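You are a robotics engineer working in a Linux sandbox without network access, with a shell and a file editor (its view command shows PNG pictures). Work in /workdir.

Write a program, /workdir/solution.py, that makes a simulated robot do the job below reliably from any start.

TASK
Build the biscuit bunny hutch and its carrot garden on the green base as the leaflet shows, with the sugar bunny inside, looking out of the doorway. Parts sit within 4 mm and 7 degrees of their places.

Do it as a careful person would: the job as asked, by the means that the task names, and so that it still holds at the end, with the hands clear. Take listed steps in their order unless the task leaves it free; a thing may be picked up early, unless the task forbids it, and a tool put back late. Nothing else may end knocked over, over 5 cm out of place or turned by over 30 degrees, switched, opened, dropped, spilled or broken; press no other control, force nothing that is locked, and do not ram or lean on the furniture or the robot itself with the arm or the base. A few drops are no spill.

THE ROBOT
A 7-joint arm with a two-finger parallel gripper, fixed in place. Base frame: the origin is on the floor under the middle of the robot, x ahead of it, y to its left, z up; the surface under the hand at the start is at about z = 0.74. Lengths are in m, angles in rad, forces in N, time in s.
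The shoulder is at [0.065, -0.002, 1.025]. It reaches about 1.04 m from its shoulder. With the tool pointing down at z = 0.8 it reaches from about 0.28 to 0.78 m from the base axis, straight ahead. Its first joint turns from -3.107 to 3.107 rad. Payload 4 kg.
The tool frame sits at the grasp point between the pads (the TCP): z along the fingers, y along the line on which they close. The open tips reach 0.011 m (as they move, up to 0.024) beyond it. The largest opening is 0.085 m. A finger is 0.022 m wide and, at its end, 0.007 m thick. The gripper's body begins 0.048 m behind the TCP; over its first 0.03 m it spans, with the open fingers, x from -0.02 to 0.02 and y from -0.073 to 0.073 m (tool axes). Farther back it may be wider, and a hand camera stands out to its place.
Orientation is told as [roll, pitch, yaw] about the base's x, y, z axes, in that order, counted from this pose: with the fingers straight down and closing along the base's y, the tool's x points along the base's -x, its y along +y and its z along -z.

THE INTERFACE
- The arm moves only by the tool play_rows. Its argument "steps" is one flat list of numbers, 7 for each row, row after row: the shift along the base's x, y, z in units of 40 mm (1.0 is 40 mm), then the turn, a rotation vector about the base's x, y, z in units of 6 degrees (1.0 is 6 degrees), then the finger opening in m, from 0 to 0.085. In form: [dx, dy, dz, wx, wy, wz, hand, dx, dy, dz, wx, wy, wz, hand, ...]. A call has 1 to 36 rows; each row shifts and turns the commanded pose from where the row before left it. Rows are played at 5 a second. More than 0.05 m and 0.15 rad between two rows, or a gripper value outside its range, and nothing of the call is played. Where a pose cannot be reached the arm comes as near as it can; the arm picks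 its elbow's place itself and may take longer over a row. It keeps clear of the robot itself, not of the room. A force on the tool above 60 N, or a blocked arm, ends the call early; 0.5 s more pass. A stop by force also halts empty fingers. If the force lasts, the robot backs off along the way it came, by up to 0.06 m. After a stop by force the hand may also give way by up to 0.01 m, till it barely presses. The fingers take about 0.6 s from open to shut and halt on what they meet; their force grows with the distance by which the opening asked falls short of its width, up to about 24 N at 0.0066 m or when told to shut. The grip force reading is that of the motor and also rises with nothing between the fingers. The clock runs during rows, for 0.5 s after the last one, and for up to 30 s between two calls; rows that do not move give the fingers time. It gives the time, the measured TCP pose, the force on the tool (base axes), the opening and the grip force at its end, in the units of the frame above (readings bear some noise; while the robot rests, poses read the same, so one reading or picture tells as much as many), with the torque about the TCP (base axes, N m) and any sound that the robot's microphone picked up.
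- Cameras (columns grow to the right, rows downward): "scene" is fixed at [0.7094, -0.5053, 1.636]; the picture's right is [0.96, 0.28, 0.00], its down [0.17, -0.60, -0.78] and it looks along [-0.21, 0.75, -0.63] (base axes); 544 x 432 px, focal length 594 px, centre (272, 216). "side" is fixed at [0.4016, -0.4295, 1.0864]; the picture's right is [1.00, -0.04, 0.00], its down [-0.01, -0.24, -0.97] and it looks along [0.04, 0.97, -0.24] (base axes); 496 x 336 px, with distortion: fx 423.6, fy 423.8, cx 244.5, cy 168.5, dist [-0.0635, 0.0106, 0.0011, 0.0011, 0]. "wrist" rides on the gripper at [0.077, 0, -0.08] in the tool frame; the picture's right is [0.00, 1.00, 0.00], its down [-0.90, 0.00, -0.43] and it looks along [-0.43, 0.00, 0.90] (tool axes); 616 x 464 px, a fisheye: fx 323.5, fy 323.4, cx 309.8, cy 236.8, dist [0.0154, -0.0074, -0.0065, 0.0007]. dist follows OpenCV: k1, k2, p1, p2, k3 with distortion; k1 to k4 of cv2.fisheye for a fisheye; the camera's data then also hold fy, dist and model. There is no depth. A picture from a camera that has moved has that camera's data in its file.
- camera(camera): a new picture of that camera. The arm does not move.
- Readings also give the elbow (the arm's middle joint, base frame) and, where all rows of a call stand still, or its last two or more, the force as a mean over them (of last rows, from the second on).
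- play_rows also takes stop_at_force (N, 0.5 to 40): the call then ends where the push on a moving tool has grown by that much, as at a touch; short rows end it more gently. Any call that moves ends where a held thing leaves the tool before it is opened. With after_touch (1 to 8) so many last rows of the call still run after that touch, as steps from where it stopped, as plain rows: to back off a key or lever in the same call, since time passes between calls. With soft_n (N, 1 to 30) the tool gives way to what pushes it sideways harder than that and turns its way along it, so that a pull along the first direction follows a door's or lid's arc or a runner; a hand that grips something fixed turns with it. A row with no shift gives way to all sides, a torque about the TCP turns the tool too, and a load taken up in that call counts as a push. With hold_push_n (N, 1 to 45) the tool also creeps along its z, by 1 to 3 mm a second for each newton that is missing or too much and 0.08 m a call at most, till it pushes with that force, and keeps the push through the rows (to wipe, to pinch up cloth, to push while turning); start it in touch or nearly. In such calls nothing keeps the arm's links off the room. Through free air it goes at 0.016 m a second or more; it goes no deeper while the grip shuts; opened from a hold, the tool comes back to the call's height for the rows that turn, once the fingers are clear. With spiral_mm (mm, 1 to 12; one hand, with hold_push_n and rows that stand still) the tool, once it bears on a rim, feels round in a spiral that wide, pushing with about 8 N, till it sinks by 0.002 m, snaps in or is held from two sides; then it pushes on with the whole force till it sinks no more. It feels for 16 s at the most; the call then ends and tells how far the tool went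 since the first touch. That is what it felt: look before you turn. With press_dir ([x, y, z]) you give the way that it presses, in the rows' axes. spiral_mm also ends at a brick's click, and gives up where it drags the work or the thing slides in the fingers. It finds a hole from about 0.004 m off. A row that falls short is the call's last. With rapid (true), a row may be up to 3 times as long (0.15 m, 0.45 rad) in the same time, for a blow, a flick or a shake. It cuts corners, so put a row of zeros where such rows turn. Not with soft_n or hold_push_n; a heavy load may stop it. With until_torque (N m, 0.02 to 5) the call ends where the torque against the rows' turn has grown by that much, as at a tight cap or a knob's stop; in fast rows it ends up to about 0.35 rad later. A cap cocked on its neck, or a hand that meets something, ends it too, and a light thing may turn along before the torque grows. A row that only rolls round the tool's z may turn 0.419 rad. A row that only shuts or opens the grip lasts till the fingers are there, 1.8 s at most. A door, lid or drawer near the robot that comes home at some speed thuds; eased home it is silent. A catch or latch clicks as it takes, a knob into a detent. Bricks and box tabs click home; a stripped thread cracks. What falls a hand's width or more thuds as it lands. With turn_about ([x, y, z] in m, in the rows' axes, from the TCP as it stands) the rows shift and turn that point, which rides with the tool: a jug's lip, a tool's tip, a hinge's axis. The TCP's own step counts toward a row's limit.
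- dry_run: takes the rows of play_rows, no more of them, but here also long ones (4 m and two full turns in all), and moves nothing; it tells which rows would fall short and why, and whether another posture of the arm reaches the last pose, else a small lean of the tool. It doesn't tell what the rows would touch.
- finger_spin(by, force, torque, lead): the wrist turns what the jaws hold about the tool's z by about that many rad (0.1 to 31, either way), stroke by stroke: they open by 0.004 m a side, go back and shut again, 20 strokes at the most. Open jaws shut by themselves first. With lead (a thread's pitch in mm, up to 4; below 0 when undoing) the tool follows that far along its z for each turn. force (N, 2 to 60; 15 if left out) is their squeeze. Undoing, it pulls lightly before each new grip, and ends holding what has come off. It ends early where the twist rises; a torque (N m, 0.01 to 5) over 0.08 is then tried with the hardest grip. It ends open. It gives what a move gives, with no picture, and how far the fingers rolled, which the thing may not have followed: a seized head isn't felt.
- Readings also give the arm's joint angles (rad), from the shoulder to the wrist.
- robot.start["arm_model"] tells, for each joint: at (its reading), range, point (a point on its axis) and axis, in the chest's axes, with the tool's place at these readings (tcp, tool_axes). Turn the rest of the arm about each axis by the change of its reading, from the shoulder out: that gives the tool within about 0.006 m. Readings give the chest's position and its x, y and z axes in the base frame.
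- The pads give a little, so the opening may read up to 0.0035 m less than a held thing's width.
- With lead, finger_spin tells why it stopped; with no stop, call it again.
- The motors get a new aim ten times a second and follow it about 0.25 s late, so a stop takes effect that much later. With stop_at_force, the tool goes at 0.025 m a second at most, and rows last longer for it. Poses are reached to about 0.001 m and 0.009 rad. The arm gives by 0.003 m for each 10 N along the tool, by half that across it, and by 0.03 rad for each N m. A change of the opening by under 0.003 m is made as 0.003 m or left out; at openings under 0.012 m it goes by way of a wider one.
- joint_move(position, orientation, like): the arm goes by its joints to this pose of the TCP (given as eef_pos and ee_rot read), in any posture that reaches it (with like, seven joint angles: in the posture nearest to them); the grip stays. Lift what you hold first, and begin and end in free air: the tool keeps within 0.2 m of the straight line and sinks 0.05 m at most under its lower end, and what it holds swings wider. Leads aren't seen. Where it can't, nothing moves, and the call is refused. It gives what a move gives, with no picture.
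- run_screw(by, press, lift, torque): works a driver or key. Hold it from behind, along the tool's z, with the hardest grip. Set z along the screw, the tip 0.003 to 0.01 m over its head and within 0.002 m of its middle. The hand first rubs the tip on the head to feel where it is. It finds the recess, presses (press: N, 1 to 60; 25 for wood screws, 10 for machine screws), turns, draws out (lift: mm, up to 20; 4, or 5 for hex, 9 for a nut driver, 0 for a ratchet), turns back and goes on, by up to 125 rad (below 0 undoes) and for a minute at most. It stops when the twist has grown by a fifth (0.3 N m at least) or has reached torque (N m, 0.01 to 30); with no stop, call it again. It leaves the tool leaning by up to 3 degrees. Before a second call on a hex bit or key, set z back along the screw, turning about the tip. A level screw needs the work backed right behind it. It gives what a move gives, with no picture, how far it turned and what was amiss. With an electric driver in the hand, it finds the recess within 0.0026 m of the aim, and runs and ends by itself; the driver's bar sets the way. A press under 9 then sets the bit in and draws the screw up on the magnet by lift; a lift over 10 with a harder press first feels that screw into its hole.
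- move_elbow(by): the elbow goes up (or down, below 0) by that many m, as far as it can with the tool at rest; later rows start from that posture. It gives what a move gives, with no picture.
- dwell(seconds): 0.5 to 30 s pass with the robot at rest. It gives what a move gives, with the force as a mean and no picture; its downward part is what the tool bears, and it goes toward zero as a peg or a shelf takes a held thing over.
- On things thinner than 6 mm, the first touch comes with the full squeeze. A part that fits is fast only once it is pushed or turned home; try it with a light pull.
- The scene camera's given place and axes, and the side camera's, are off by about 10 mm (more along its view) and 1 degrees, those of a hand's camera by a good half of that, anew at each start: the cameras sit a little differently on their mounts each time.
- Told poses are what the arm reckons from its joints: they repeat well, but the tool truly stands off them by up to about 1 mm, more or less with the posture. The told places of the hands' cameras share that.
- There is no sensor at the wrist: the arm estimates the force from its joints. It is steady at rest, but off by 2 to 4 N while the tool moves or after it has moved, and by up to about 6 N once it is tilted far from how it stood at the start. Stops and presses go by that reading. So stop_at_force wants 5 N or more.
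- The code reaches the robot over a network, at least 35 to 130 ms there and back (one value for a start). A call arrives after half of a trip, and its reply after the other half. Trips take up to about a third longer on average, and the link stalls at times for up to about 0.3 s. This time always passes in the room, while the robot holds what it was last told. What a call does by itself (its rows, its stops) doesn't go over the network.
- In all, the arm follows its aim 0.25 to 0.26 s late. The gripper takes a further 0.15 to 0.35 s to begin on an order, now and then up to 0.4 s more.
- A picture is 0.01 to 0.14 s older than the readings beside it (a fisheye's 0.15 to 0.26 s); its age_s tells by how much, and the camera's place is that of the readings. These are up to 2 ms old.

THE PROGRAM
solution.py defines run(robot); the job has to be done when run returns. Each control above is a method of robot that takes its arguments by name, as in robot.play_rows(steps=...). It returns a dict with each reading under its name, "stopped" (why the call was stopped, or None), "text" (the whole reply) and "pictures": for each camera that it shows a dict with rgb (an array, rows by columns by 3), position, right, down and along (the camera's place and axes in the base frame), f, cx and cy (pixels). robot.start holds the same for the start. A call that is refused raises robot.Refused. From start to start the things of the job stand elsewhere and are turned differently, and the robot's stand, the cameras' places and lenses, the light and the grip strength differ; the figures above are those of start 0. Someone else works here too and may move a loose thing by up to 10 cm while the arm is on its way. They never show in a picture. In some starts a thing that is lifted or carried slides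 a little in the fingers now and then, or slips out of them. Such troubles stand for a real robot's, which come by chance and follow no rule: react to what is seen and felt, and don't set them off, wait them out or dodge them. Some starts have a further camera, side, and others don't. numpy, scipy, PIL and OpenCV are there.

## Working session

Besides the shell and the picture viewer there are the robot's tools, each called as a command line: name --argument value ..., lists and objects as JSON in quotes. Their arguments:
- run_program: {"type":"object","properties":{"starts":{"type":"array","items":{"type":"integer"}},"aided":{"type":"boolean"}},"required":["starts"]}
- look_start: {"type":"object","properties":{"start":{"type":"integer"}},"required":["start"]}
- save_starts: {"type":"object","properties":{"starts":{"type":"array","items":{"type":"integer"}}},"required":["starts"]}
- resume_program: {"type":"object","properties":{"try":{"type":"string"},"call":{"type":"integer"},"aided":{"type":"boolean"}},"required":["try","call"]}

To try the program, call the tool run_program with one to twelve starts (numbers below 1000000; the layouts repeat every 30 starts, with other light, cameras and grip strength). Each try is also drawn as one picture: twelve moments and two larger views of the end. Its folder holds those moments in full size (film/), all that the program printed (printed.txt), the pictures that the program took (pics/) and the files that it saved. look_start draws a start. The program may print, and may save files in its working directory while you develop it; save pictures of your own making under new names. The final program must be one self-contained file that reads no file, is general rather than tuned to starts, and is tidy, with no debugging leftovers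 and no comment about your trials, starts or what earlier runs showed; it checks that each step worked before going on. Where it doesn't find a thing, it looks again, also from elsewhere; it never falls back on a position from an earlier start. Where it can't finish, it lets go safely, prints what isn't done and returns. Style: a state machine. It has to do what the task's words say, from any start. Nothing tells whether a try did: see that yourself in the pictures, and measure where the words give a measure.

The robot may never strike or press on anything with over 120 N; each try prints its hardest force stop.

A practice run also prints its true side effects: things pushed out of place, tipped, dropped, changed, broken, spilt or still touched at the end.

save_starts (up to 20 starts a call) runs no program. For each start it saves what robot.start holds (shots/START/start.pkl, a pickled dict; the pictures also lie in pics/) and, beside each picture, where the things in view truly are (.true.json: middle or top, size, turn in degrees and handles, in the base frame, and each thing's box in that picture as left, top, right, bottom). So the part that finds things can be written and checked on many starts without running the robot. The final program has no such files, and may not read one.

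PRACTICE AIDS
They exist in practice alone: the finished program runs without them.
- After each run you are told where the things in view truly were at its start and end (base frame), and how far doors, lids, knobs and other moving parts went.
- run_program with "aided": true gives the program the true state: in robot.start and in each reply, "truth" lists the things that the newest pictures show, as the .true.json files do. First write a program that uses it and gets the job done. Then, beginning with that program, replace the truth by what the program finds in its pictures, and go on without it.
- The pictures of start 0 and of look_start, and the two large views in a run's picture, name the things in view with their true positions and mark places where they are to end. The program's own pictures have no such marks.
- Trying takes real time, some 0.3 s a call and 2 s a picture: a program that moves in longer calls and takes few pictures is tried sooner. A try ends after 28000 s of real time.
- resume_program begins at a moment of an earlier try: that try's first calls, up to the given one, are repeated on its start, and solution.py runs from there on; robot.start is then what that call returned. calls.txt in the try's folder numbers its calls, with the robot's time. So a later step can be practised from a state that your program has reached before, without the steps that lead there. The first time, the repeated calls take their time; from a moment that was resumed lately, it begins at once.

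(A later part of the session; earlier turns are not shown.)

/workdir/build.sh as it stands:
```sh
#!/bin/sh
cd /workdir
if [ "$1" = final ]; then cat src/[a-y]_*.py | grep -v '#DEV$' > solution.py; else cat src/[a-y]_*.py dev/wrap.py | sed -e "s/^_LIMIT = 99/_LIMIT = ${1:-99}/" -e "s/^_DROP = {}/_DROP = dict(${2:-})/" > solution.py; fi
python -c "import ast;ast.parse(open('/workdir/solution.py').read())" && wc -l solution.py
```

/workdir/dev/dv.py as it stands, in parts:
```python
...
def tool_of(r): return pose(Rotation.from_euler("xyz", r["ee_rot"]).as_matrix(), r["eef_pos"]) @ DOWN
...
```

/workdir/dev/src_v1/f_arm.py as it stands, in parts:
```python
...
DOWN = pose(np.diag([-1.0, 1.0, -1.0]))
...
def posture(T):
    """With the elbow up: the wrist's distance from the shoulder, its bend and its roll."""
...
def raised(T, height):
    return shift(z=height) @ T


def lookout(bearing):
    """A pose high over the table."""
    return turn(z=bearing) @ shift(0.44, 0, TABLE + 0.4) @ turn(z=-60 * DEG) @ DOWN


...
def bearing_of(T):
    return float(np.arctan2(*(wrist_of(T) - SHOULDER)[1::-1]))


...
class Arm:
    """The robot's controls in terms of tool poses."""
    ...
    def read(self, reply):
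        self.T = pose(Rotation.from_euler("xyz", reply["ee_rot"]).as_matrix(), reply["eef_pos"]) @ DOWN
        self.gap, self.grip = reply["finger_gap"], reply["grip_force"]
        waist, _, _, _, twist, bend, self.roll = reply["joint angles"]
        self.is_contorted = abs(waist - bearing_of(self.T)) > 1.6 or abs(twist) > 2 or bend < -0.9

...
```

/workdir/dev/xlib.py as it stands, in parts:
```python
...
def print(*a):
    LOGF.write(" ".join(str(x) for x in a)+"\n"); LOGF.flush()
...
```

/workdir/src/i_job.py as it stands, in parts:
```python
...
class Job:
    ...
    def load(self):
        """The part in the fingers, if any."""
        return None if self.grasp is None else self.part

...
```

run_program --starts '[320,321,322,323,324,325,326,327,328,329]'

```text
start 320: the program ran to its end; ended at 779 s after 438 calls; force stops 0; side effects: none; picture: runs/031_start320/film.png
truly, at the start (base frame, m): garden base middle [0.695, 0.18, 0.748], turned -90.0 degrees; window gable middle [0.671, 0.486, 0.792], turned -57.0 degrees; doorway gable middle [0.629, 0.459, 0.792], turned -57.0 degrees; biscuit wall middle [0.587, 0.432, 0.774], turned -57.0 degrees; biscuit wall middle [0.545, 0.405, 0.774], turned -57.0 degrees; sugar fence middle [0.741, -0.046, 0.763], turned -95.0 degrees; sugar fence middle [0.703, -0.043, 0.763], turned -95.0 degrees; sugar fence middle [0.666, -0.039, 0.763], turned -95.0 degrees; marzipan carrot middle [0.643, -0.173, 0.763], turned 94.0 degrees; marzipan carrot middle [0.464, 0.206, 0.763], turned -133.0 degrees; marzipan carrot middle [0.476, -0.067, 0.763], turned 85.0 degrees; marzipan carrot middle [0.52, -0.151, 0.763], turned 15.0 degrees; biscuit roof middle [0.546, 0.288, 0.757],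 turned -89.0 degrees; biscuit roof middle [0.547, 0.203, 0.757], turned -89.0 degrees; wafer roll middle [0.513, 0.132, 0.751], turned -66.0 degrees; sugar bunny middle [0.589, 0.131, 0.77], turned 148.0 degrees
truly, at the end (base frame, m): garden base middle [0.695, 0.18, 0.748], turned -90.0 degrees; window gable middle [0.732, 0.24, 0.792], turned -91.0 degrees; doorway gable middle [0.658, 0.241, 0.792], turned -90.0 degrees; biscuit wall middle [0.695, 0.201, 0.774], turned -180.0 degrees; biscuit wall middle [0.695, 0.28, 0.774], turned 180.0 degrees; sugar fence middle [0.745, 0.118, 0.763], turned -90.0 degrees; sugar fence middle [0.645, 0.118, 0.763], turned -90.0 degrees; sugar fence middle [0.694, 0.068, 0.763], turned 0.0 degrees; marzipan carrot middle [0.675, 0.1, 0.767], turned 139.0 degrees; marzipan carrot middle [0.714, 0.14, 0.767], turned 32.0 degrees; marzipan carrot middle [0.675, 0.141, 0.767], turned -96.0 degrees; marzipan carrot middle [0.714, 0.099, 0.767], turned 15.0 degrees; biscuit roof middle [0.695, 0.271, 0.835], turned -91.0 degrees; biscuit roof middle [0.694, 0.21, 0.835], turned -91.0 degrees; wafer roll middle [0.695, 0.24, 0.849], turned -91.0 degrees; sugar bunny middle [0.69, 0.239, 0.775], turned -89.0 degrees
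The hutch and its garden are built.

start 321: the program ran to its end; ended at 895 s after 489 calls; force stops 0; side effects: none; picture: runs/031_start321/film.png
truly, at the start (base frame, m): garden base middle [0.444, 0.464, 0.748], turned -49.0 degrees; window gable middle [0.308, 0.662, 0.792], turned -47.0 degrees; doorway gable middle [0.271, 0.628, 0.792], turned -47.0 degrees; biscuit wall middle [0.234, 0.594, 0.774], turned -47.0 degrees; biscuit wall middle [0.198, 0.561, 0.774], turned -47.0 degrees; sugar fence middle [0.626, 0.343, 0.763], turned -45.0 degrees; sugar fence middle [0.599, 0.316, 0.763], turned -45.0 degrees; sugar fence middle [0.572, 0.289, 0.763], turned -45.0 degrees; marzipan carrot middle [0.398, 0.246, 0.768], turned -61.0 degrees; marzipan carrot middle [0.74, 0.288, 0.763], turned -176.0 degrees; marzipan carrot middle [0.484, 0.14, 0.763], turned -131.0 degrees; marzipan carrot middle [0.477, 0.29, 0.755], turned 52.0 degrees; biscuit roof middle [0.256, 0.43, 0.757], turned -44.0 degrees; biscuit roof middle [0.318, 0.372, 0.757], turned -44.0 degrees; wafer roll middle [0.162, 0.471, 0.746], turned -170.0 degrees; sugar bunny middle [0.453, 0.164, 0.765], turned -32.0 degrees
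truly, at the end (base frame, m): garden base middle [0.444, 0.464, 0.748], turned -49.0 degrees; window gable middle [0.433, 0.533, 0.792], turned -50.0 degrees; doorway gable middle [0.376, 0.486, 0.792], turned -50.0 degrees; biscuit wall middle [0.43, 0.478, 0.774], turned -139.0 degrees; biscuit wall middle [0.379, 0.538, 0.774], turned -139.0 degrees; sugar fence middle [0.523, 0.449, 0.763], turned 131.0 degrees; sugar fence middle [0.447, 0.383, 0.763], turned 131.0 degrees; sugar fence middle [0.516, 0.378, 0.763], turned -139.0 degrees; marzipan carrot middle [0.455, 0.421, 0.767], turned 89.0 degrees; marzipan carrot middle [0.481, 0.389, 0.767], turned -27.0 degrees; marzipan carrot middle [0.51, 0.415, 0.767], turned -130.0 degrees; marzipan carrot middle [0.484, 0.445, 0.767], turned -142.0 degrees; biscuit roof middle [0.423, 0.485, 0.835], turned -51.0 degrees; biscuit roof middle [0.385, 0.532, 0.835], turned -51.0 degrees; wafer roll middle [0.404, 0.508, 0.849], turned 129.0 degrees; sugar bunny middle [0.402, 0.505, 0.775], turned -47.0 degrees
The hutch and its garden are built.

start 322: the program ran to its end; ended at 845 s after 465 calls; force stops 0; side effects: none; picture: runs/031_start322/film.png
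truly, at the start (base frame, m): garden base middle [0.433, 0.477, 0.748], turned -48.0 degrees; window gable middle [0.284, 0.636, 0.792], turned -65.0 degrees; doorway gable middle [0.239, 0.615, 0.792], turned -65.0 degrees; biscuit wall middle [0.194, 0.593, 0.774], turned -65.0 degrees; biscuit wall middle [0.149, 0.572, 0.774], turned -65.0 degrees; sugar fence middle [0.607, 0.325, 0.763], turned -43.0 degrees; sugar fence middle [0.581, 0.297, 0.763], turned -43.0 degrees; sugar fence middle [0.555, 0.269, 0.763], turned -43.0 degrees; marzipan carrot middle [0.601, 0.16, 0.763], turned -155.0 degrees; marzipan carrot middle [0.758, 0.423, 0.763], turned -172.0 degrees; marzipan carrot middle [0.414, 0.192, 0.763], turned -24.0 degrees; marzipan carrot middle [0.691, 0.208, 0.763], turned 99.0 degrees; biscuit roof middle [0.258, 0.442, 0.757], turned -45.0 degrees; biscuit roof middle [0.318, 0.382, 0.757], turned -45.0 degrees; wafer roll middle [0.366, 0.334, 0.751], turned -45.0 degrees; sugar bunny middle [0.389, 0.242, 0.77], turned -175.0 degrees
truly, at the end (base frame, m): garden base middle [0.433, 0.477, 0.748], turned -48.0 degrees; window gable middle [0.42, 0.547, 0.792], turned 132.0 degrees; doorway gable middle [0.366, 0.497, 0.792], turned -48.0 degrees; biscuit wall middle [0.419, 0.493, 0.774], turned -138.0 degrees; biscuit wall middle [0.366, 0.551, 0.774], turned -138.0 degrees; sugar fence middle [0.438, 0.397, 0.763], turned 132.0 degrees; sugar fence middle [0.507, 0.394, 0.763], turned -138.0 degrees; sugar fence middle [0.511, 0.465, 0.763], turned 132.0 degrees; marzipan carrot middle [0.474, 0.46, 0.767], turned -5.0 degrees; marzipan carrot middle [0.473, 0.406, 0.767], turned -22.0 degrees; marzipan carrot middle [0.446,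 0.435, 0.767], turned 156.0 degrees; marzipan carrot middle [0.501, 0.431, 0.767], turned 98.0 degrees; biscuit roof middle [0.413, 0.5, 0.835], turned -47.0 degrees; biscuit roof middle [0.371, 0.544, 0.835], turned -47.0 degrees; wafer roll middle [0.392, 0.521, 0.849], turned -47.0 degrees; sugar bunny middle [0.39, 0.519, 0.775], turned -48.0 degrees
The hutch and its garden are built.

start 323: the program ran to its end; ended at 955 s after 503 calls; force stops 0; side effects: none; picture: runs/031_start323/film.png
truly, at the start (base frame, m): garden base middle [0.455, 0.518, 0.748], turned -46.0 degrees; window gable middle [0.292, 0.706, 0.792], turned -54.0 degrees; doorway gable middle [0.252, 0.676, 0.792], turned -54.0 degrees; biscuit wall middle [0.212, 0.646, 0.774], turned -54.0 degrees; biscuit wall middle [0.172, 0.616, 0.774], turned -54.0 degrees; sugar fence middle [0.673, 0.378, 0.763], turned -47.0 degrees; sugar fence middle [0.645, 0.352, 0.763], turned -47.0 degrees; sugar fence middle [0.617, 0.326, 0.763], turned -47.0 degrees; marzipan carrot middle [0.543, 0.378, 0.763], turned -99.0 degrees; marzipan carrot middle [0.603, 0.445, 0.763], turned 19.0 degrees; marzipan carrot middle [0.592, 0.18, 0.763], turned 177.0 degrees; marzipan carrot middle [0.556, 0.214, 0.763], turned 60.0 degrees; biscuit roof middle [0.234, 0.482, 0.757], turned 129.0 degrees; biscuit roof middle [0.336, 0.417, 0.757], turned -50.0 degrees; wafer roll middle [0.379, 0.365, 0.751], turned -50.0 degrees; sugar bunny middle [0.396, 0.3, 0.77], turned -110.0 degrees
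truly, at the end (base frame, m): garden base middle [0.454, 0.518, 0.748], turned -47.0 degrees; window gable middle [0.44, 0.587, 0.792], turned -47.0 degrees; doorway gable middle [0.386, 0.536, 0.792], turned 133.0 degrees; biscuit wall middle [0.44, 0.533, 0.774], turned 43.0 degrees; biscuit wall middle [0.386, 0.59, 0.774], turned -137.0 degrees; sugar fence middle [0.46, 0.439, 0.763], turned 134.0 degrees; sugar fence middle [0.531, 0.436, 0.763], turned -137.0 degrees; sugar fence middle [0.533, 0.507, 0.763], turned 133.0 degrees; marzipan carrot middle [0.495, 0.502, 0.767], turned 67.0 degrees; marzipan carrot middle [0.495, 0.446, 0.767], turned 64.0 degrees; marzipan carrot middle [0.523, 0.472, 0.767], turned 178.0 degrees; marzipan carrot middle [0.468, 0.476, 0.767], turned -120.0 degrees; biscuit roof middle [0.434, 0.539, 0.835], turned -47.0 degrees; biscuit roof middle [0.392, 0.584, 0.835], turned 133.0 degrees; wafer roll middle [0.413, 0.561, 0.849], turned -47.0 degrees; sugar bunny middle [0.409, 0.558, 0.775], turned -46.0 degrees
The hutch and its garden are built.

start 324: the program ran to its end; ended at 843 s after 457 calls; force stops 0; side effects: none; picture: runs/031_start324/film.png
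truly, at the start (base frame, m): garden base middle [0.423, 0.472, 0.748], turned -46.0 degrees; window gable middle [0.266, 0.67, 0.792], turned -54.0 degrees; doorway gable middle [0.225, 0.64, 0.792], turned -54.0 degrees; biscuit wall middle [0.184, 0.611, 0.774], turned -54.0 degrees; biscuit wall middle [0.144, 0.582, 0.774], turned -54.0 degrees; sugar fence middle [0.605, 0.344, 0.763], turned -45.0 degrees; sugar fence middle [0.578, 0.317, 0.763], turned -45.0 degrees; sugar fence middle [0.552, 0.29, 0.763], turned -45.0 degrees; marzipan carrot middle [0.453, 0.152, 0.763], turned 97.0 degrees; marzipan carrot middle [0.739, 0.411, 0.763], turned -140.0 degrees; marzipan carrot middle [0.57, 0.148, 0.763], turned -12.0 degrees; marzipan carrot middle [0.693, 0.327, 0.763], turned 71.0 degrees; biscuit roof middle [0.21, 0.413, 0.756], turned 34.0 degrees; biscuit roof middle [0.318, 0.382, 0.757], turned -45.0 degrees; wafer roll middle [0.376, 0.284, 0.751], turned 13.0 degrees; sugar bunny middle [0.634, 0.192, 0.765], turned 142.0 degrees
truly, at the end (base frame, m): garden base middle [0.423, 0.472, 0.748], turned -46.0 degrees; window gable middle [0.408, 0.54, 0.792], turned 134.0 degrees; doorway gable middle [0.355, 0.488, 0.792], turned 134.0 degrees; biscuit wall middle [0.41, 0.487, 0.774], turned -136.0 degrees; biscuit wall middle [0.354, 0.543, 0.774], turned 44.0 degrees; sugar fence middle [0.501, 0.391, 0.763], turned -136.0 degrees; sugar fence middle [0.431, 0.392, 0.763], turned 134.0 degrees; sugar fence middle [0.503, 0.461, 0.763], turned 134.0 degrees; marzipan carrot middle [0.438, 0.43, 0.767], turned -84.0 degrees; marzipan carrot middle [0.465, 0.401, 0.767], turned -155.0 degrees; marzipan carrot middle [0.465, 0.455, 0.767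], turned 153.0 degrees; marzipan carrot middle [0.493, 0.427, 0.767], turned 71.0 degrees; biscuit roof middle [0.361, 0.536, 0.835], turned -46.0 degrees; biscuit roof middle [0.403, 0.493, 0.835], turned -46.0 degrees; wafer roll middle [0.382, 0.515, 0.849], turned 134.0 degrees; sugar bunny middle [0.378, 0.511, 0.775], turned -45.0 degrees
The hutch and its garden are built.

start 325: the program ran to its end; ended at 830 s after 458 calls; force stops 0; side effects: none; picture: runs/031_start325/film.png
truly, at the start (base frame, m): garden base middle [0.42, 0.493, 0.748], turned -43.0 degrees; window gable middle [0.272, 0.662, 0.792], turned -48.0 degrees; doorway gable middle [0.235, 0.628, 0.792], turned -48.0 degrees; biscuit wall middle [0.198, 0.595, 0.774], turned -48.0 degrees; biscuit wall middle [0.161, 0.561, 0.774], turned -48.0 degrees; sugar fence middle [0.622, 0.314, 0.763], turned -46.0 degrees; sugar fence middle [0.594, 0.287, 0.763], turned -46.0 degrees; sugar fence middle [0.567, 0.261, 0.763], turned -46.0 degrees; marzipan carrot middle [0.667, 0.166, 0.763], turned -35.0 degrees; marzipan carrot middle [0.538, 0.318, 0.763], turned -65.0 degrees; marzipan carrot middle [0.679, 0.346, 0.763], turned 129.0 degrees; marzipan carrot middle [0.535, 0.388, 0.763], turned -144.0 degrees; biscuit roof middle [0.24, 0.452, 0.757], turned -48.0 degrees; biscuit roof middle [0.298, 0.389, 0.757], turned -48.0 degrees; wafer roll middle [0.347, 0.308, 0.751], turned 42.0 degrees; sugar bunny middle [0.41, 0.33, 0.77], turned 142.0 degrees
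truly, at the end (base frame, m): garden base middle [0.42, 0.492, 0.748], turned -44.0 degrees; window gable middle [0.402, 0.56, 0.792], turned -44.0 degrees; doorway gable middle [0.35, 0.506, 0.792], turned -44.0 degrees; biscuit wall middle [0.404, 0.506, 0.774], turned -134.0 degrees; biscuit wall middle [0.347, 0.561, 0.774], turned -134.0 degrees; sugar fence middle [0.429, 0.413, 0.763], turned 136.0 degrees; sugar fence middle [0.499, 0.485, 0.763], turned 136.0 degrees; sugar fence middle [0.5, 0.414, 0.763], turned -134.0 degrees; marzipan carrot middle [0.464, 0.423, 0.767], turned 10.0 degrees; marzipan carrot middle [0.461, 0.478, 0.767], turned 100.0 degrees; marzipan carrot middle [0.491, 0.45, 0.767], turned 127.0 degrees; marzipan carrot middle [0.434, 0.451, 0.767], turned 36.0 degrees; biscuit roof middle [0.397, 0.512, 0.835], turned 136.0 degrees; biscuit roof middle [0.354, 0.555, 0.835], turned 136.0 degrees; wafer roll middle [0.376, 0.534, 0.849], turned 136.0 degrees; sugar bunny middle [0.371, 0.53, 0.775], turned -42.0 degrees
The hutch and its garden are built.

start 326: the program ran to its end; ended at 840 s after 453 calls; force stops 0; side effects: none; picture: runs/031_start326/film.png
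truly, at the start (base frame, m): garden base middle [0.478, 0.496, 0.748], turned -49.0 degrees; window gable middle [0.327, 0.683, 0.792], turned -74.0 degrees; doorway gable middle [0.279, 0.669, 0.792], turned -74.0 degrees; biscuit wall middle [0.23, 0.656, 0.774], turned -74.0 degrees; biscuit wall middle [0.182, 0.643, 0.774], turned -74.0 degrees; sugar fence middle [0.65, 0.36, 0.763], turned -46.0 degrees; sugar fence middle [0.622, 0.334, 0.763], turned -46.0 degrees; sugar fence middle [0.595, 0.307, 0.763], turned -46.0 degrees; marzipan carrot middle [0.607, 0.146, 0.763], turned -126.0 degrees; marzipan carrot middle [0.641, 0.189, 0.763], turned 44.0 degrees; marzipan carrot middle [0.41, 0.317, 0.768], turned -38.0 degrees; marzipan carrot middle [0.452, 0.245, 0.763], turned 164.0 degrees; biscuit roof middle [0.153, 0.529, 0.752], turned -130.0 degrees; biscuit roof middle [0.356, 0.385, 0.757], turned 47.0 degrees; wafer roll middle [0.264, 0.458, 0.751], turned 132.0 degrees; sugar bunny middle [0.712, 0.216, 0.765], turned 81.0 degrees
truly, at the end (base frame, m): garden base middle [0.478, 0.496, 0.748], turned -49.0 degrees; window gable middle [0.467, 0.565, 0.792], turned -49.0 degrees; doorway gable middle [0.411, 0.516, 0.792], turned -49.0 degrees; biscuit wall middle [0.464, 0.511, 0.774], turned -139.0 degrees; biscuit wall middle [0.413, 0.57, 0.774], turned -139.0 degrees; sugar fence middle [0.551, 0.41, 0.763], turned -139.0 degrees; sugar fence middle [0.556, 0.481, 0.763], turned 131.0 degrees; sugar fence middle [0.481, 0.416, 0.763], turned 131.0 degrees; marzipan carrot middle [0.518, 0.477, 0.767], turned 39.0 degrees; marzipan carrot middle [0.516, 0.422, 0.767], turned 100.0 degrees; marzipan carrot middle [0.545, 0.448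, 0.767], turned -37.0 degrees; marzipan carrot middle [0.49, 0.452, 0.767], turned -15.0 degrees; biscuit roof middle [0.419, 0.563, 0.835], turned 131.0 degrees; biscuit roof middle [0.46, 0.518, 0.835], turned 131.0 degrees; wafer roll middle [0.439, 0.541, 0.849], turned 131.0 degrees; sugar bunny middle [0.435, 0.538, 0.775], turned -48.0 degrees
The hutch and its garden are built.

start 327: the program ran to its end; ended at 1091 s after 552 calls; force stops 0; side effects: none; picture: runs/031_start327/film.png
truly, at the start (base frame, m): garden base middle [0.35, 0.549, 0.748], turned -48.0 degrees; window gable middle [0.161, 0.731, 0.792], turned -45.0 degrees; doorway gable middle [0.125, 0.695, 0.792], turned -45.0 degrees; biscuit wall middle [0.09, 0.66, 0.774], turned -45.0 degrees; biscuit wall middle [0.055, 0.624, 0.774], turned -45.0 degrees; sugar fence middle [0.555, 0.414, 0.763], turned -45.0 degrees; sugar fence middle [0.528, 0.387, 0.763], turned -45.0 degrees; sugar fence middle [0.501, 0.36, 0.763], turned -45.0 degrees; marzipan carrot middle [0.515, 0.252, 0.763], turned -24.0 degrees; marzipan carrot middle [0.653, 0.443, 0.763], turned 55.0 degrees; marzipan carrot middle [0.429, 0.203, 0.763], turned 58.0 degrees; marzipan carrot middle [0.258, 0.329, 0.763], turned 127.0 degrees; biscuit roof middle [0.187, 0.513, 0.757], turned -45.0 degrees; biscuit roof middle [0.247, 0.453, 0.757], turned -45.0 degrees; wafer roll middle [0.336, 0.286, 0.749], turned -160.0 degrees; sugar bunny middle [0.293, 0.365, 0.77], turned 94.0 degrees
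truly, at the end (base frame, m): garden base middle [0.349, 0.548, 0.748], turned -48.0 degrees; window gable middle [0.336, 0.617, 0.792], turned -48.0 degrees; doorway gable middle [0.282, 0.567, 0.792], turned -48.0 degrees; biscuit wall middle [0.334, 0.564, 0.774], turned 43.0 degrees; biscuit wall middle [0.282, 0.621, 0.774], turned -138.0 degrees; sugar fence middle [0.424, 0.465, 0.763], turned -138.0 degrees; sugar fence middle [0.427, 0.537, 0.763], turned 132.0 degrees; sugar fence middle [0.354, 0.468, 0.763], turned 132.0 degrees; marzipan carrot middle [0.362, 0.505, 0.767], turned 155.0 degrees; marzipan carrot middle [0.389, 0.476, 0.767], turned -170.0 degrees; marzipan carrot middle [0.418, 0.501, 0.767], turned 58.0 degrees; marzipan carrot middle [0.39, 0.531, 0.767], turned -122.0 degrees; biscuit roof middle [0.329, 0.569, 0.835], turned -48.0 degrees; biscuit roof middle [0.288, 0.614, 0.835], turned 132.0 degrees; wafer roll middle [0.308, 0.591, 0.849], turned -48.0 degrees; sugar bunny middle [0.305, 0.589, 0.775], turned -48.0 degrees
The hutch and its garden are built.

start 328: the program ran to its end; ended at 362 s after 172 calls; force stops 0; side effects: none; picture: runs/031_start328/film.png
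truly, at the start (base frame, m): garden base middle [0.307, 0.589, 0.748], turned -43.0 degrees; window gable middle [0.137, 0.788, 0.792], turned -36.0 degrees; doorway gable middle [0.108, 0.748, 0.792], turned -36.0 degrees; biscuit wall middle [0.079, 0.707, 0.774], turned -36.0 degrees; biscuit wall middle [0.049, 0.667, 0.774], turned -36.0 degrees; sugar fence middle [0.483, 0.426, 0.763], turned -48.0 degrees; sugar fence middle [0.455, 0.401, 0.763], turned -48.0 degrees; sugar fence middle [0.426, 0.376, 0.763], turned -48.0 degrees; marzipan carrot middle [0.308, 0.422, 0.768], turned 126.0 degrees; marzipan carrot middle [0.21, 0.381, 0.763], turned 148.0 degrees; marzipan carrot middle [0.461, 0.289, 0.763], turned -32.0 degrees; marzipan carrot middle [0.586, 0.339, 0.763], turned -179.0 degrees; biscuit roof middle [0.152, 0.548, 0.757], turned -45.0 degrees; biscuit roof middle [0.212, 0.488, 0.757], turned -45.0 degrees; wafer roll middle [0.26, 0.441, 0.751], turned -45.0 degrees; sugar bunny middle [0.523, 0.235, 0.765], turned -90.0 degrees
truly, at the end (base frame, m): garden base middle [0.307, 0.589, 0.748], turned -43.0 degrees; window gable middle [0.137, 0.788, 0.792], turned -36.0 degrees; doorway gable middle [0.108, 0.748, 0.792], turned -36.0 degrees; biscuit wall middle [0.079, 0.707, 0.774], turned -36.0 degrees; biscuit wall middle [0.049, 0.667, 0.774], turned -36.0 degrees; sugar fence middle [0.483, 0.426, 0.763], turned -48.0 degrees; sugar fence middle [0.455, 0.401, 0.763], turned -48.0 degrees; sugar fence middle [0.426, 0.376, 0.763], turned -48.0 degrees; marzipan carrot middle [0.308, 0.422, 0.768], turned 126.0 degrees; marzipan carrot middle [0.21, 0.381, 0.763], turned 148.0 degrees; marzipan carrot middle [0.427, 0.283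, 0.747], turned -20.0 degrees; marzipan carrot middle [0.586, 0.339, 0.763], turned -179.0 degrees; biscuit roof middle [0.152, 0.548, 0.757], turned -45.0 degrees; biscuit roof middle [0.212, 0.488, 0.757], turned -45.0 degrees; wafer roll middle [0.26, 0.441, 0.751], turned -45.0 degrees; sugar bunny middle [0.079, 0.567, 0.75], turned -45.0 degrees
Giving up: the arm fell short.
Not in place: the bunny, the window gable, a side wall, a side wall, the doorway gable, a roof, a roof, the wafer roll, a carrot, a carrot, a carrot, a carrot, a fence, a fence, a fence

start 329: the program ran to its end; ended at 1084 s after 567 calls; force stops 0; side effects: none; picture: runs/031_start329/film.png
truly, at the start (base frame, m): garden base middle [0.392, 0.524, 0.748], turned -45.0 degrees; window gable middle [0.231, 0.666, 0.792], turned -84.0 degrees; doorway gable middle [0.181, 0.661, 0.792], turned -84.0 degrees; biscuit wall middle [0.131, 0.655, 0.774], turned -84.0 degrees; biscuit wall middle [0.081, 0.65, 0.774], turned -84.0 degrees; sugar fence middle [0.59, 0.378, 0.763], turned -45.0 degrees; sugar fence middle [0.564, 0.351, 0.763], turned -45.0 degrees; sugar fence middle [0.537, 0.325, 0.763], turned -45.0 degrees; marzipan carrot middle [0.373, 0.415, 0.763], turned 15.0 degrees; marzipan carrot middle [0.643, 0.426, 0.763], turned 111.0 degrees; marzipan carrot middle [0.416, 0.319, 0.763], turned 111.0 degrees; marzipan carrot middle [0.69, 0.346, 0.763], turned 141.0 degrees; biscuit roof middle [0.223, 0.477, 0.757], turned -45.0 degrees; biscuit roof middle [0.283, 0.417, 0.757], turned -45.0 degrees; wafer roll middle [0.104, 0.5, 0.746], turned 56.0 degrees; sugar bunny middle [0.406, 0.215, 0.765], turned 28.0 degrees
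truly, at the end (base frame, m): garden base middle [0.392, 0.524, 0.748], turned -45.0 degrees; window gable middle [0.375, 0.593, 0.792], turned -44.0 degrees; doorway gable middle [0.325, 0.54, 0.792], turned -44.0 degrees; biscuit wall middle [0.377, 0.539, 0.774], turned -135.0 degrees; biscuit wall middle [0.322, 0.594, 0.774], turned -135.0 degrees; sugar fence middle [0.472, 0.515, 0.763], turned 135.0 degrees; sugar fence middle [0.472, 0.445, 0.763], turned -134.0 degrees; sugar fence middle [0.401, 0.445, 0.763], turned 135.0 degrees; marzipan carrot middle [0.433, 0.509, 0.767], turned -180.0 degrees; marzipan carrot middle [0.437, 0.454, 0.767], turned 126.0 degrees; marzipan carrot middle [0.408, 0.483, 0.767], turned -97.0 degrees; marzipan carrot middle [0.463, 0.481, 0.767], turned 142.0 degrees; biscuit roof middle [0.372, 0.545, 0.835], turned 137.0 degrees; biscuit roof middle [0.327, 0.587, 0.835], turned 137.0 degrees; wafer roll middle [0.349, 0.566, 0.849], turned 137.0 degrees; sugar bunny middle [0.347, 0.563, 0.775], turned -44.0 degrees
The hutch and its garden are built.
```

View /workdir/runs/031_start328/film.png

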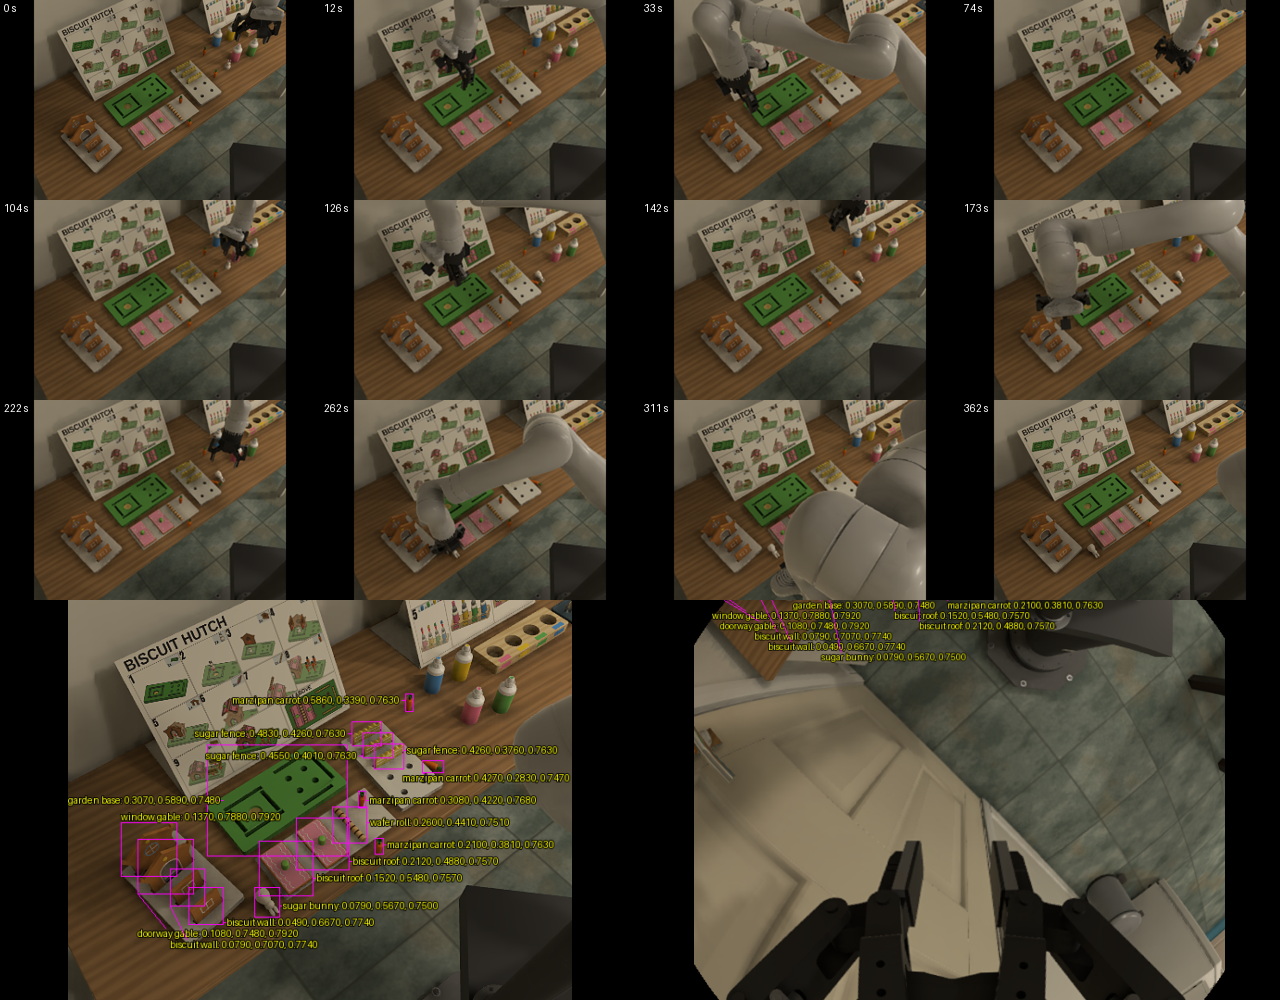

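```bash
cd /workdir; awk '{printf "%s:%s%s ", $1,$2,substr($4,1,1)}' runs/031_start328/calls.txt; echo; ls runs/031_start328/pics | grep png | sort -n | tr '\n' ' '
```

```text
1:0.1c 2:4.0p 3:4.1c 4:5.8p 5:6.1c 6:8.6p 7:8.7c 8:12.1p 9:12.2c 10:15.6p 11:15.7c 12:19.8p 13:19.9c 14:22.5p 15:22.6c 16:25.2p 17:25.3c 18:28.6p 19:28.7c 20:32.7p 21:32.8c 22:36.0p 23:36.1c 24:38.6p 25:38.7c 26:41.5p 27:41.6c 28:49.5p 29:51.7p 30:51.8c 31:73.8p 32:77.8p 33:77.9c 34:85.9p 35:86.7p 36:86.8c 37:92.9p 38:93.0c 39:95.6p 40:103.9p 41:104.7p 42:104.8c 43:106.1p 44:107.1p 45:108.1p 46:111.2p 47:112.2p 48:113.2p 49:114.2p 50:116.0p 51:118.0p 52:120.3p 53:122.7p 54:126.2p 55:128.2p 56:128.3c 57:130.8p 58:130.9c 59:134.4p 60:134.5c 61:138.2p 62:138.3c 63:142.3p 64:142.4c 65:145.1p 66:145.2c 67:148.0p 68:148.1c 69:151.6p 70:151.7c 71:155.7p 72:155.8c 73:159.2p 74:159.3c 75:162.0p 76:162.1c 77:164.9p 78:165.0c 79:173.1p 80:175.3p 81:175.4c 82:179.7p 83:179.8c 84:184.3p 85:184.4c 86:189.7p 87:189.8c 88:210.0p 89:210.1c 90:217.4p 91:217.5c 92:222.4p 93:222.5c 94:234.2p 95:237.6p 96:237.7c 97:238.8p 98:241.2p 99:242.2p 100:243.3p 101:244.3p 102:246.3p 103:248.3p 104:253.7p 105:254.7p 106:255.7p 107:256.7p 108:258.5p 109:260.2p 110:261.6p 111:263.6p 112:270.6p 113:272.6p 114:272.7c 115:278.2p 116:278.3c 117:283.2p 118:283.4c 119:293.1p 120:300.2p 121:300.3c 122:310.7p 123:313.2p 124:315.4p 125:317.9p 126:319.9p 127:322.5p 128:323.7p 129:324.5p 130:325.6p 131:326.4p 132:327.4p 133:328.2p 134:329.2p 135:330.1p 136:331.1p 137:331.9p 138:332.9p 139:333.7p 140:334.8p 141:335.6p 142:336.6p 143:337.4p 144:338.4p 145:339.2p 146:340.3p 147:341.1p 148:342.1p 149:342.9p 150:343.9p 151:344.7p 152:345.8p 153:346.6p 154:347.6p 155:348.4p 156:349.4p 157:350.2p 158:351.3p 159:352.1p 160:353.1p 161:353.9p 162:355.0p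 163:355.8p 164:356.8p 165:357.8p 166:358.8p 167:359.9p 168:360.9p 169:361.9p 
000_scene.png 000_side.png 000_wrist.png 001_scene.png 003_wrist.png 006_wrist.png 008_wrist.png 011_wrist.png 013_wrist.png 016_wrist.png 018_wrist.png 021_wrist.png 023_wrist.png 026_wrist.png 028_wrist.png 031_wrist.png 033_wrist.png 037_wrist.png 041_wrist.png 045_wrist.png 048_wrist.png 053_wrist.png 070_wrist.png 072_wrist.png 075_wrist.png 077_wrist.png 080_wrist.png 082_wrist.png 084_wrist.png 087_wrist.png 089_wrist.png 091_wrist.png 094_wrist.png 096_wrist.png 100_wrist.png 102_wrist.png 105_wrist.png 107_wrist.png 110_wrist.png 112_wrist.png 115_wrist.png 119_wrist.png 139_wrist.png 142_wrist.png 144_wrist.png 148_wrist.png 
```

```bash
cd /workdir; for n in 119 139 142 144 148; do python3 -c "
import json;d=json.load(open('runs/031_start328/pics/${n}_wrist.json'));print($n,{k:d[k] for k in ('position','along','right')})"; done; cat > solution.py <<'E'
def run(robot):
    print(robot.start.get("text"))
E
```

```text
119 {'position': [0.501, 0.3177, 0.9044], 'along': [-0.1651, -0.2416, -0.9562], 'right': [0.6309, -0.7712, 0.0859]}
139 {'position': [0.0055, 0.4888, 0.8835], 'along': [0.4419, 0.4702, -0.764], 'right': [-0.7266, 0.6871, 0.0026]}
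142 {'position': [0.0505, 0.6739, 0.8836], 'along': [0.1813, -0.6141, -0.7681], 'right': [0.9581, 0.2862, -0.0026]}
144 {'position': [0.1882, 0.5444, 0.8835], 'along': [-0.6302, 0.1482, -0.7622], 'right': [0.1122, -0.9539, -0.2783]}
148 {'position': [0.0436, 0.499, 0.8948], 'along': [0.2836, 0.4849, -0.8273], 'right': [0.8086, -0.5846, -0.0655]}
```

resume_program --try "031_start328" --call 120

```text
start 328: the program ran to its end; ended at 300 s after 0 calls; force stops 0; side effects: none; picture: runs/032_start328/film.png
truly, at the start (base frame, m): garden base middle [0.307, 0.589, 0.748], turned -43.0 degrees; window gable middle [0.137, 0.788, 0.792], turned -36.0 degrees; doorway gable middle [0.108, 0.748, 0.792], turned -36.0 degrees; biscuit wall middle [0.079, 0.707, 0.774], turned -36.0 degrees; biscuit wall middle [0.049, 0.667, 0.774], turned -36.0 degrees; sugar fence middle [0.483, 0.426, 0.763], turned -48.0 degrees; sugar fence middle [0.455, 0.401, 0.763], turned -48.0 degrees; sugar fence middle [0.426, 0.376, 0.763], turned -48.0 degrees; marzipan carrot middle [0.308, 0.422, 0.768], turned 126.0 degrees; marzipan carrot middle [0.21, 0.381, 0.763], turned 148.0 degrees; marzipan carrot middle [0.461, 0.289, 0.763], turned -32.0 degrees; marzipan carrot middle [0.586, 0.339, 0.763], turned -179.0 degrees; biscuit roof middle [0.152, 0.548, 0.757], turned -45.0 degrees; biscuit roof middle [0.212, 0.488, 0.757], turned -45.0 degrees; wafer roll middle [0.26, 0.441, 0.751], turned -45.0 degrees; sugar bunny middle [0.523, 0.235, 0.765], turned -90.0 degrees
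truly, at the end (base frame, m): garden base middle [0.307, 0.589, 0.748], turned -43.0 degrees; window gable middle [0.137, 0.788, 0.792], turned -36.0 degrees; doorway gable middle [0.108, 0.748, 0.792], turned -36.0 degrees; biscuit wall middle [0.079, 0.707, 0.774], turned -36.0 degrees; biscuit wall middle [0.049, 0.667, 0.774], turned -36.0 degrees; sugar fence middle [0.483, 0.426, 0.763], turned -48.0 degrees; sugar fence middle [0.455, 0.401, 0.763], turned -48.0 degrees; sugar fence middle [0.426, 0.376, 0.763], turned -48.0 degrees; marzipan carrot middle [0.308, 0.422, 0.768], turned 126.0 degrees; marzipan carrot middle [0.21, 0.381, 0.763], turned 148.0 degrees; marzipan carrot middle [0.427, 0.283, 0.747], turned -20.0 degrees; marzipan carrot middle [0.586, 0.339, 0.763], turned -179.0 degrees; biscuit roof middle [0.152, 0.548, 0.757], turned -45.0 degrees; biscuit roof middle [0.212, 0.488, 0.757], turned -45.0 degrees; wafer roll middle [0.26, 0.441, 0.751], turned -45.0 degrees; sugar bunny middle [0.079, 0.567, 0.75], turned -45.0 degrees
time: 300.2
eef_pos: [0.0552, 0.527, 0.7883]
ee_rot: [-0.129, 1.035, -2.307]
force: [1.0, -5.1, 1.3]
wrist_torque: [0.35, 0.19, 0.5]
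finger_gap: 0.0343
grip_force: 0.1
joint angles: [1.901, 0.995, -0.175, 2.185, -1.04, -1.182, -0.021]
elbow: [-0.0488, 0.3351, 1.255]
joints allow a turn about the tool's z of: [3.665, 0.0]
chest position: [0.0, 0.0, 1.0249]
chest axes: [[1.0, 0.0, 0.0], [0.0, 1.0, 0.0], [0.0, 0.0, 1.0]]
```

resume_program --try "031_start328" --call 122

```text
start 328: the program ran to its end; ended at 311 s after 0 calls; force stops 0; side effects: none; picture: runs/033_start328/film.png
truly, at the start (base frame, m): garden base middle [0.307, 0.589, 0.748], turned -43.0 degrees; window gable middle [0.137, 0.788, 0.792], turned -36.0 degrees; doorway gable middle [0.108, 0.748, 0.792], turned -36.0 degrees; biscuit wall middle [0.079, 0.707, 0.774], turned -36.0 degrees; biscuit wall middle [0.049, 0.667, 0.774], turned -36.0 degrees; sugar fence middle [0.483, 0.426, 0.763], turned -48.0 degrees; sugar fence middle [0.455, 0.401, 0.763], turned -48.0 degrees; sugar fence middle [0.426, 0.376, 0.763], turned -48.0 degrees; marzipan carrot middle [0.308, 0.422, 0.768], turned 126.0 degrees; marzipan carrot middle [0.21, 0.381, 0.763], turned 148.0 degrees; marzipan carrot middle [0.461, 0.289, 0.763], turned -32.0 degrees; marzipan carrot middle [0.586, 0.339, 0.763], turned -179.0 degrees; biscuit roof middle [0.152, 0.548, 0.757], turned -45.0 degrees; biscuit roof middle [0.212, 0.488, 0.757], turned -45.0 degrees; wafer roll middle [0.26, 0.441, 0.751], turned -45.0 degrees; sugar bunny middle [0.523, 0.235, 0.765], turned -90.0 degrees
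truly, at the end (base frame, m): garden base middle [0.307, 0.589, 0.748], turned -43.0 degrees; window gable middle [0.137, 0.788, 0.792], turned -36.0 degrees; doorway gable middle [0.108, 0.748, 0.792], turned -36.0 degrees; biscuit wall middle [0.079, 0.707, 0.774], turned -36.0 degrees; biscuit wall middle [0.049, 0.667, 0.774], turned -36.0 degrees; sugar fence middle [0.483, 0.426, 0.763], turned -48.0 degrees; sugar fence middle [0.455, 0.401, 0.763], turned -48.0 degrees; sugar fence middle [0.426, 0.376, 0.763], turned -48.0 degrees; marzipan carrot middle [0.308, 0.422, 0.768], turned 126.0 degrees; marzipan carrot middle [0.21, 0.381, 0.763], turned 148.0 degrees; marzipan carrot middle [0.427, 0.283, 0.747], turned -20.0 degrees; marzipan carrot middle [0.586, 0.339, 0.763], turned -179.0 degrees; biscuit roof middle [0.152, 0.548, 0.757], turned -45.0 degrees; biscuit roof middle [0.212, 0.488, 0.757], turned -45.0 degrees; wafer roll middle [0.26, 0.441, 0.751], turned -45.0 degrees; sugar bunny middle [0.079, 0.567, 0.75], turned -45.0 degrees
time: 310.7
eef_pos: [-0.1977, 0.3936, 1.1412]
ee_rot: [0.005, 0.005, -2.299]
force: [0.2, 0.3, 0.1]
mean force: [-0.39, -0.4, -0.15]
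wrist_torque: [0.16, -0.1, 0.09]
finger_gap: 0.0343
grip_force: 0.0
joint angles: [1.587, 0.658, -1.323, 1.04, -2.475, -1.852, 1.346]
elbow: [0.0661, 0.2519, 1.3619]
joints allow a turn about the tool's z of: [1.047, -1.92]
chest position: [0.0, 0.0, 1.0249]
chest axes: [[1.0, 0.0, 0.0], [0.0, 1.0, 0.0], [0.0, 0.0, 1.0]]
```

resume_program --try "031_start328" --call 129

```text
start 328: the program ran to its end; ended at 324 s after 0 calls; force stops 0; side effects: none; picture: runs/034_start328/film.png
truly, at the start (base frame, m): garden base middle [0.307, 0.589, 0.748], turned -43.0 degrees; window gable middle [0.137, 0.788, 0.792], turned -36.0 degrees; doorway gable middle [0.108, 0.748, 0.792], turned -36.0 degrees; biscuit wall middle [0.079, 0.707, 0.774], turned -36.0 degrees; biscuit wall middle [0.049, 0.667, 0.774], turned -36.0 degrees; sugar fence middle [0.483, 0.426, 0.763], turned -48.0 degrees; sugar fence middle [0.455, 0.401, 0.763], turned -48.0 degrees; sugar fence middle [0.426, 0.376, 0.763], turned -48.0 degrees; marzipan carrot middle [0.308, 0.422, 0.768], turned 126.0 degrees; marzipan carrot middle [0.21, 0.381, 0.763], turned 148.0 degrees; marzipan carrot middle [0.461, 0.289, 0.763], turned -32.0 degrees; marzipan carrot middle [0.586, 0.339, 0.763], turned -179.0 degrees; biscuit roof middle [0.152, 0.548, 0.757], turned -45.0 degrees; biscuit roof middle [0.212, 0.488, 0.757], turned -45.0 degrees; wafer roll middle [0.26, 0.441, 0.751], turned -45.0 degrees; sugar bunny middle [0.523, 0.235, 0.765], turned -90.0 degrees
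truly, at the end (base frame, m): garden base middle [0.307, 0.589, 0.748], turned -43.0 degrees; window gable middle [0.137, 0.788, 0.792], turned -36.0 degrees; doorway gable middle [0.108, 0.748, 0.792], turned -36.0 degrees; biscuit wall middle [0.079, 0.707, 0.774], turned -36.0 degrees; biscuit wall middle [0.049, 0.667, 0.774], turned -36.0 degrees; sugar fence middle [0.483, 0.426, 0.763], turned -48.0 degrees; sugar fence middle [0.455, 0.401, 0.763], turned -48.0 degrees; sugar fence middle [0.426, 0.376, 0.763], turned -48.0 degrees; marzipan carrot middle [0.308, 0.422, 0.768], turned 126.0 degrees; marzipan carrot middle [0.21, 0.381, 0.763], turned 148.0 degrees; marzipan carrot middle [0.427, 0.283, 0.747], turned -20.0 degrees; marzipan carrot middle [0.586, 0.339, 0.763], turned -179.0 degrees; biscuit roof middle [0.152, 0.548, 0.757], turned -45.0 degrees; biscuit roof middle [0.212, 0.488, 0.757], turned -45.0 degrees; wafer roll middle [0.26, 0.441, 0.751], turned -45.0 degrees; sugar bunny middle [0.079, 0.567, 0.75], turned -45.0 degrees
time: 324.2
eef_pos: [-0.294, 0.3261, 1.1797]
ee_rot: [0.002, 0.0, -3.108]
force: [-1.6, -1.8, -1.9]
wrist_torque: [0.44, -0.33, 0.19]
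finger_gap: 0.0343
grip_force: 0.1
joint angles: [1.918, 0.717, -1.443, 0.84, -2.33, -2.026, 0.29]
elbow: [-0.0218, 0.2591, 1.346]
out of reach, approached as far as the arm can: row 1 (row 1: the arm would meet the robot's body; short by 0.004 m and 0.0 rad)
joints allow a turn about the tool's z of: [0.0, -2.793]
chest position: [0.0, 0.0, 1.0249]
chest axes: [[1.0, 0.0, 0.0], [0.0, 1.0, 0.0], [0.0, 0.0, 1.0]]
```

```bash
cd /workdir; ./build.sh final; md5sum solution.py
```

```text
2405 solution.py
1771783bb251e73ab9addb940d8abf9a  solution.py
```

```bash
cd /workdir; export OMP_NUM_THREADS=1; cat > dev/t84.py <<'E'
# episodes with the wrist bent backwards
exec(open('/workdir/dev/dv.py').read())
import os
n=0
for d in sorted(glob.glob('/workdir/runs/0[12][0-9]_*')):
    if not os.path.exists(d+'/calls.pkl') or d[-12:-9]<'016': continue
    L=pickle.load(open(d+'/calls.pkl','rb')); n+=1
    S=[x for x in L.get('snaps',[]) if x['what']=='state']; ep=[]
    for i,(name,kw,r) in enumerate(L['calls']):
        if name=='joint_move': print(d[-12:],i+1,'joint_move',r if not isinstance(r,dict) else np.round(r['joint angles'],1))
        if not isinstance(r,dict) or 'joint angles' not in r: continue
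        q=r['joint angles']
        if q[5]<0.1: ep.append((i+1,q,posture(tool_of(r))[1]))
        elif ep:
            st=[x['state'] for x in S if x['call']<ep[0][0]][-1:]
            print(d[-12:],ep[0][0],'-',ep[-1][0],st,'min q6 %.2f max|q5| %.2f model %.2f'%(min(e[1][5] for e in ep),max(abs(e[1][4]) for e in ep),min(e[2] for e in ep)),'after',np.round(q,1)); ep=[]
print(n)
E
python3 dev/t84.py; python3 - <<'E'
import pickle
s=pickle.load(open('/workdir/shots/0/start.pkl','rb'))
for j in s['arm_model']['joints'] if 'joints' in s['arm_model'] else []: print(j)
print([k for k in s['arm_model']])
E
```

```text
019_start121 477 - 479 ['review'] min q6 0.00 max|q5| 0.57 model -0.42 after [ 1.2  1.2 -0.2  0.4  0.4  1.7  1.3]
019_start136 29 - 29 ['survey'] min q6 0.07 max|q5| 1.09 model 0.33 after [ 0.3  0.7 -0.9  2.2  1.6  0.9  2.4]
s/019_start2 329 - 339 ['approach'] min q6 -0.18 max|q5| 0.05 model -0.59 after [ 0.3  1.1 -0.3  1.4 -0.9  0.8 -1. ]
s/019_start7 51 - 58 ['carry_over'] min q6 -0.15 max|q5| 0.91 model -0.88 after [ 0.9  0.7  1.1  2.1 -1.2  0.9 -1.4]
s/019_start9 385 - 393 ['carry_over'] min q6 -0.35 max|q5| 0.45 model -0.33 after [ 0.6  1.2 -0.2  0.5  0.2  1.7  0. ]
020_start221 32 - 32 ['locate'] min q6 0.05 max|q5| 0.35 model 0.34 after [ 0.4  0.7 -0.5  1.6  0.8  1.   0.1]
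020_start221 505 - 507 ['inspect'] min q6 -0.54 max|q5| 0.95 model -0.51 after [ 0.7  1.  -0.8  1.2  0.7  1.2  0.3]
020_start225 500 - 505 ['carry_over'] min q6 0.03 max|q5| 0.21 model -0.81 after [-0.3  1.1 -1.   2.  -0.2  0.1  1.6]
021_start230 174 - 184 ['approach'] min q6 -0.35 max|q5| 0.80 model -0.35 after [ 0.7  1.4  0.9  0.6 -0.1  1.6 -1.9]
021_start234 148 - 152 ['put'] min q6 0.05 max|q5| 0.07 model 0.14 after [ 1.1  1.2 -0.   0.4 -0.3  1.7 -0.1]
021_start235 131 - 133 ['put'] min q6 0.09 max|q5| 0.66 model 0.11 after [ 1.   0.6 -0.   1.9  0.7  0.2  2.3]
021_start237 565 joint_move [ 1.5  0.4 -0.1  1.3  0.   1.4  1.6]
021_start237 554 - 564 ['carry_over'] min q6 -1.45 max|q5| 3.06 model 0.61 after [ 1.5  0.4 -0.1  1.3  0.   1.4  1.6]
022_start247 164 - 166 ['put'] min q6 0.09 max|q5| 0.16 model 0.17 after [ 1.3  0.6  0.3  1.9 -0.1  0.1 -0.2]
022_start249 129 - 139 ['approach'] min q6 -0.88 max|q5| 0.40 model -0.99 after [-0.6  1.3 -1.1  1.4  0.4  1.  -1.6]
022_start250 159 - 161 ['put'] min q6 0.06 max|q5| 0.27 model 0.13 after [1.1 0.6 0.2 1.9 0.3 0.1 2.6]
022_start250 541 - 551 ['approach'] min q6 -0.09 max|q5| 0.37 model -0.63 after [ 0.1  1.1 -0.5  1.3 -0.4  1.2 -1. ]
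022_start251 32 - 32 ['locate'] min q6 0.02 max|q5| 0.78 model 0.33 after [0.8 0.7 0.1 1.7 0.4 0.8 0.4]
023_start242 3 joint_move [-0.   0.2 -0.   1.4  0.   1.6  2.1]
023_start250 3 joint_move [ 0.1  0.2 -0.   1.4  0.   1.6  2.1]
023_start254 180 - 182 ['put'] min q6 0.07 max|q5| 0.41 model 0.12 after [1.1 0.6 0.1 1.9 0.4 0.1 2.5]
023_start255 214 - 223 ['carry_over'] min q6 -0.10 max|q5| 0.81 model -0.16 after [ 1.   0.7  0.3  1.7 -0.7  0.7 -2.5]
61
['at', 'range', 'point', 'axis', 'slides', 'tcp', 'tool_axes']
```

```bash
cd /workdir; python3 -c "
import pickle
s=pickle.load(open('/workdir/shots/0/start.pkl','rb'))['arm_model']
print(s['range'])"; cat src/a_geometry.py src/b_models.py src/f_arm.py | grep -v '#DEV$' > solution.py; cat >> solution.py <<'E'
def run(robot):
    arm = Arm(robot)
    np.set_printoptions(precision=2, suppress=True)
    def attempt(tag, T, like=True):
        angles = Rotation.from_matrix((T @ DOWN)[:3, :3]).as_euler("xyz")
        kw = dict(like=[bearing_of(T), 0.2, 0.0, 1.3, 0.0, 1.6, float(posture(T)[2])]) if like else {}
        try:
            r = robot.joint_move(position=T[:3, 3].tolist(), orientation=angles.tolist(), **kw)
            arm.read(r); print(tag, "OK", r["joint angles"], r["time"]); return True
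        except robot.Refused as e:
            print(tag, "refused:", str(e)[:260]); return False
    b = bearing_of(arm.T)
    for tag, T in (("same", lookout(b)), ("b1.5", lookout(1.5)), ("b1.1", lookout(1.1)), ("up", raised(lookout(1.1), 0.1)), ("b.5", lookout(0.5))):
        if attempt(tag, T): break
E
```

```text
[[-3.05433, 3.05433], [-2.19911, 2.19911], [-3.05433, 3.05433], [0.03491, 2.53073], [-3.05433, 3.05433], [-2.04204, 2.04204], [-3.05433, 3.05433]]
```

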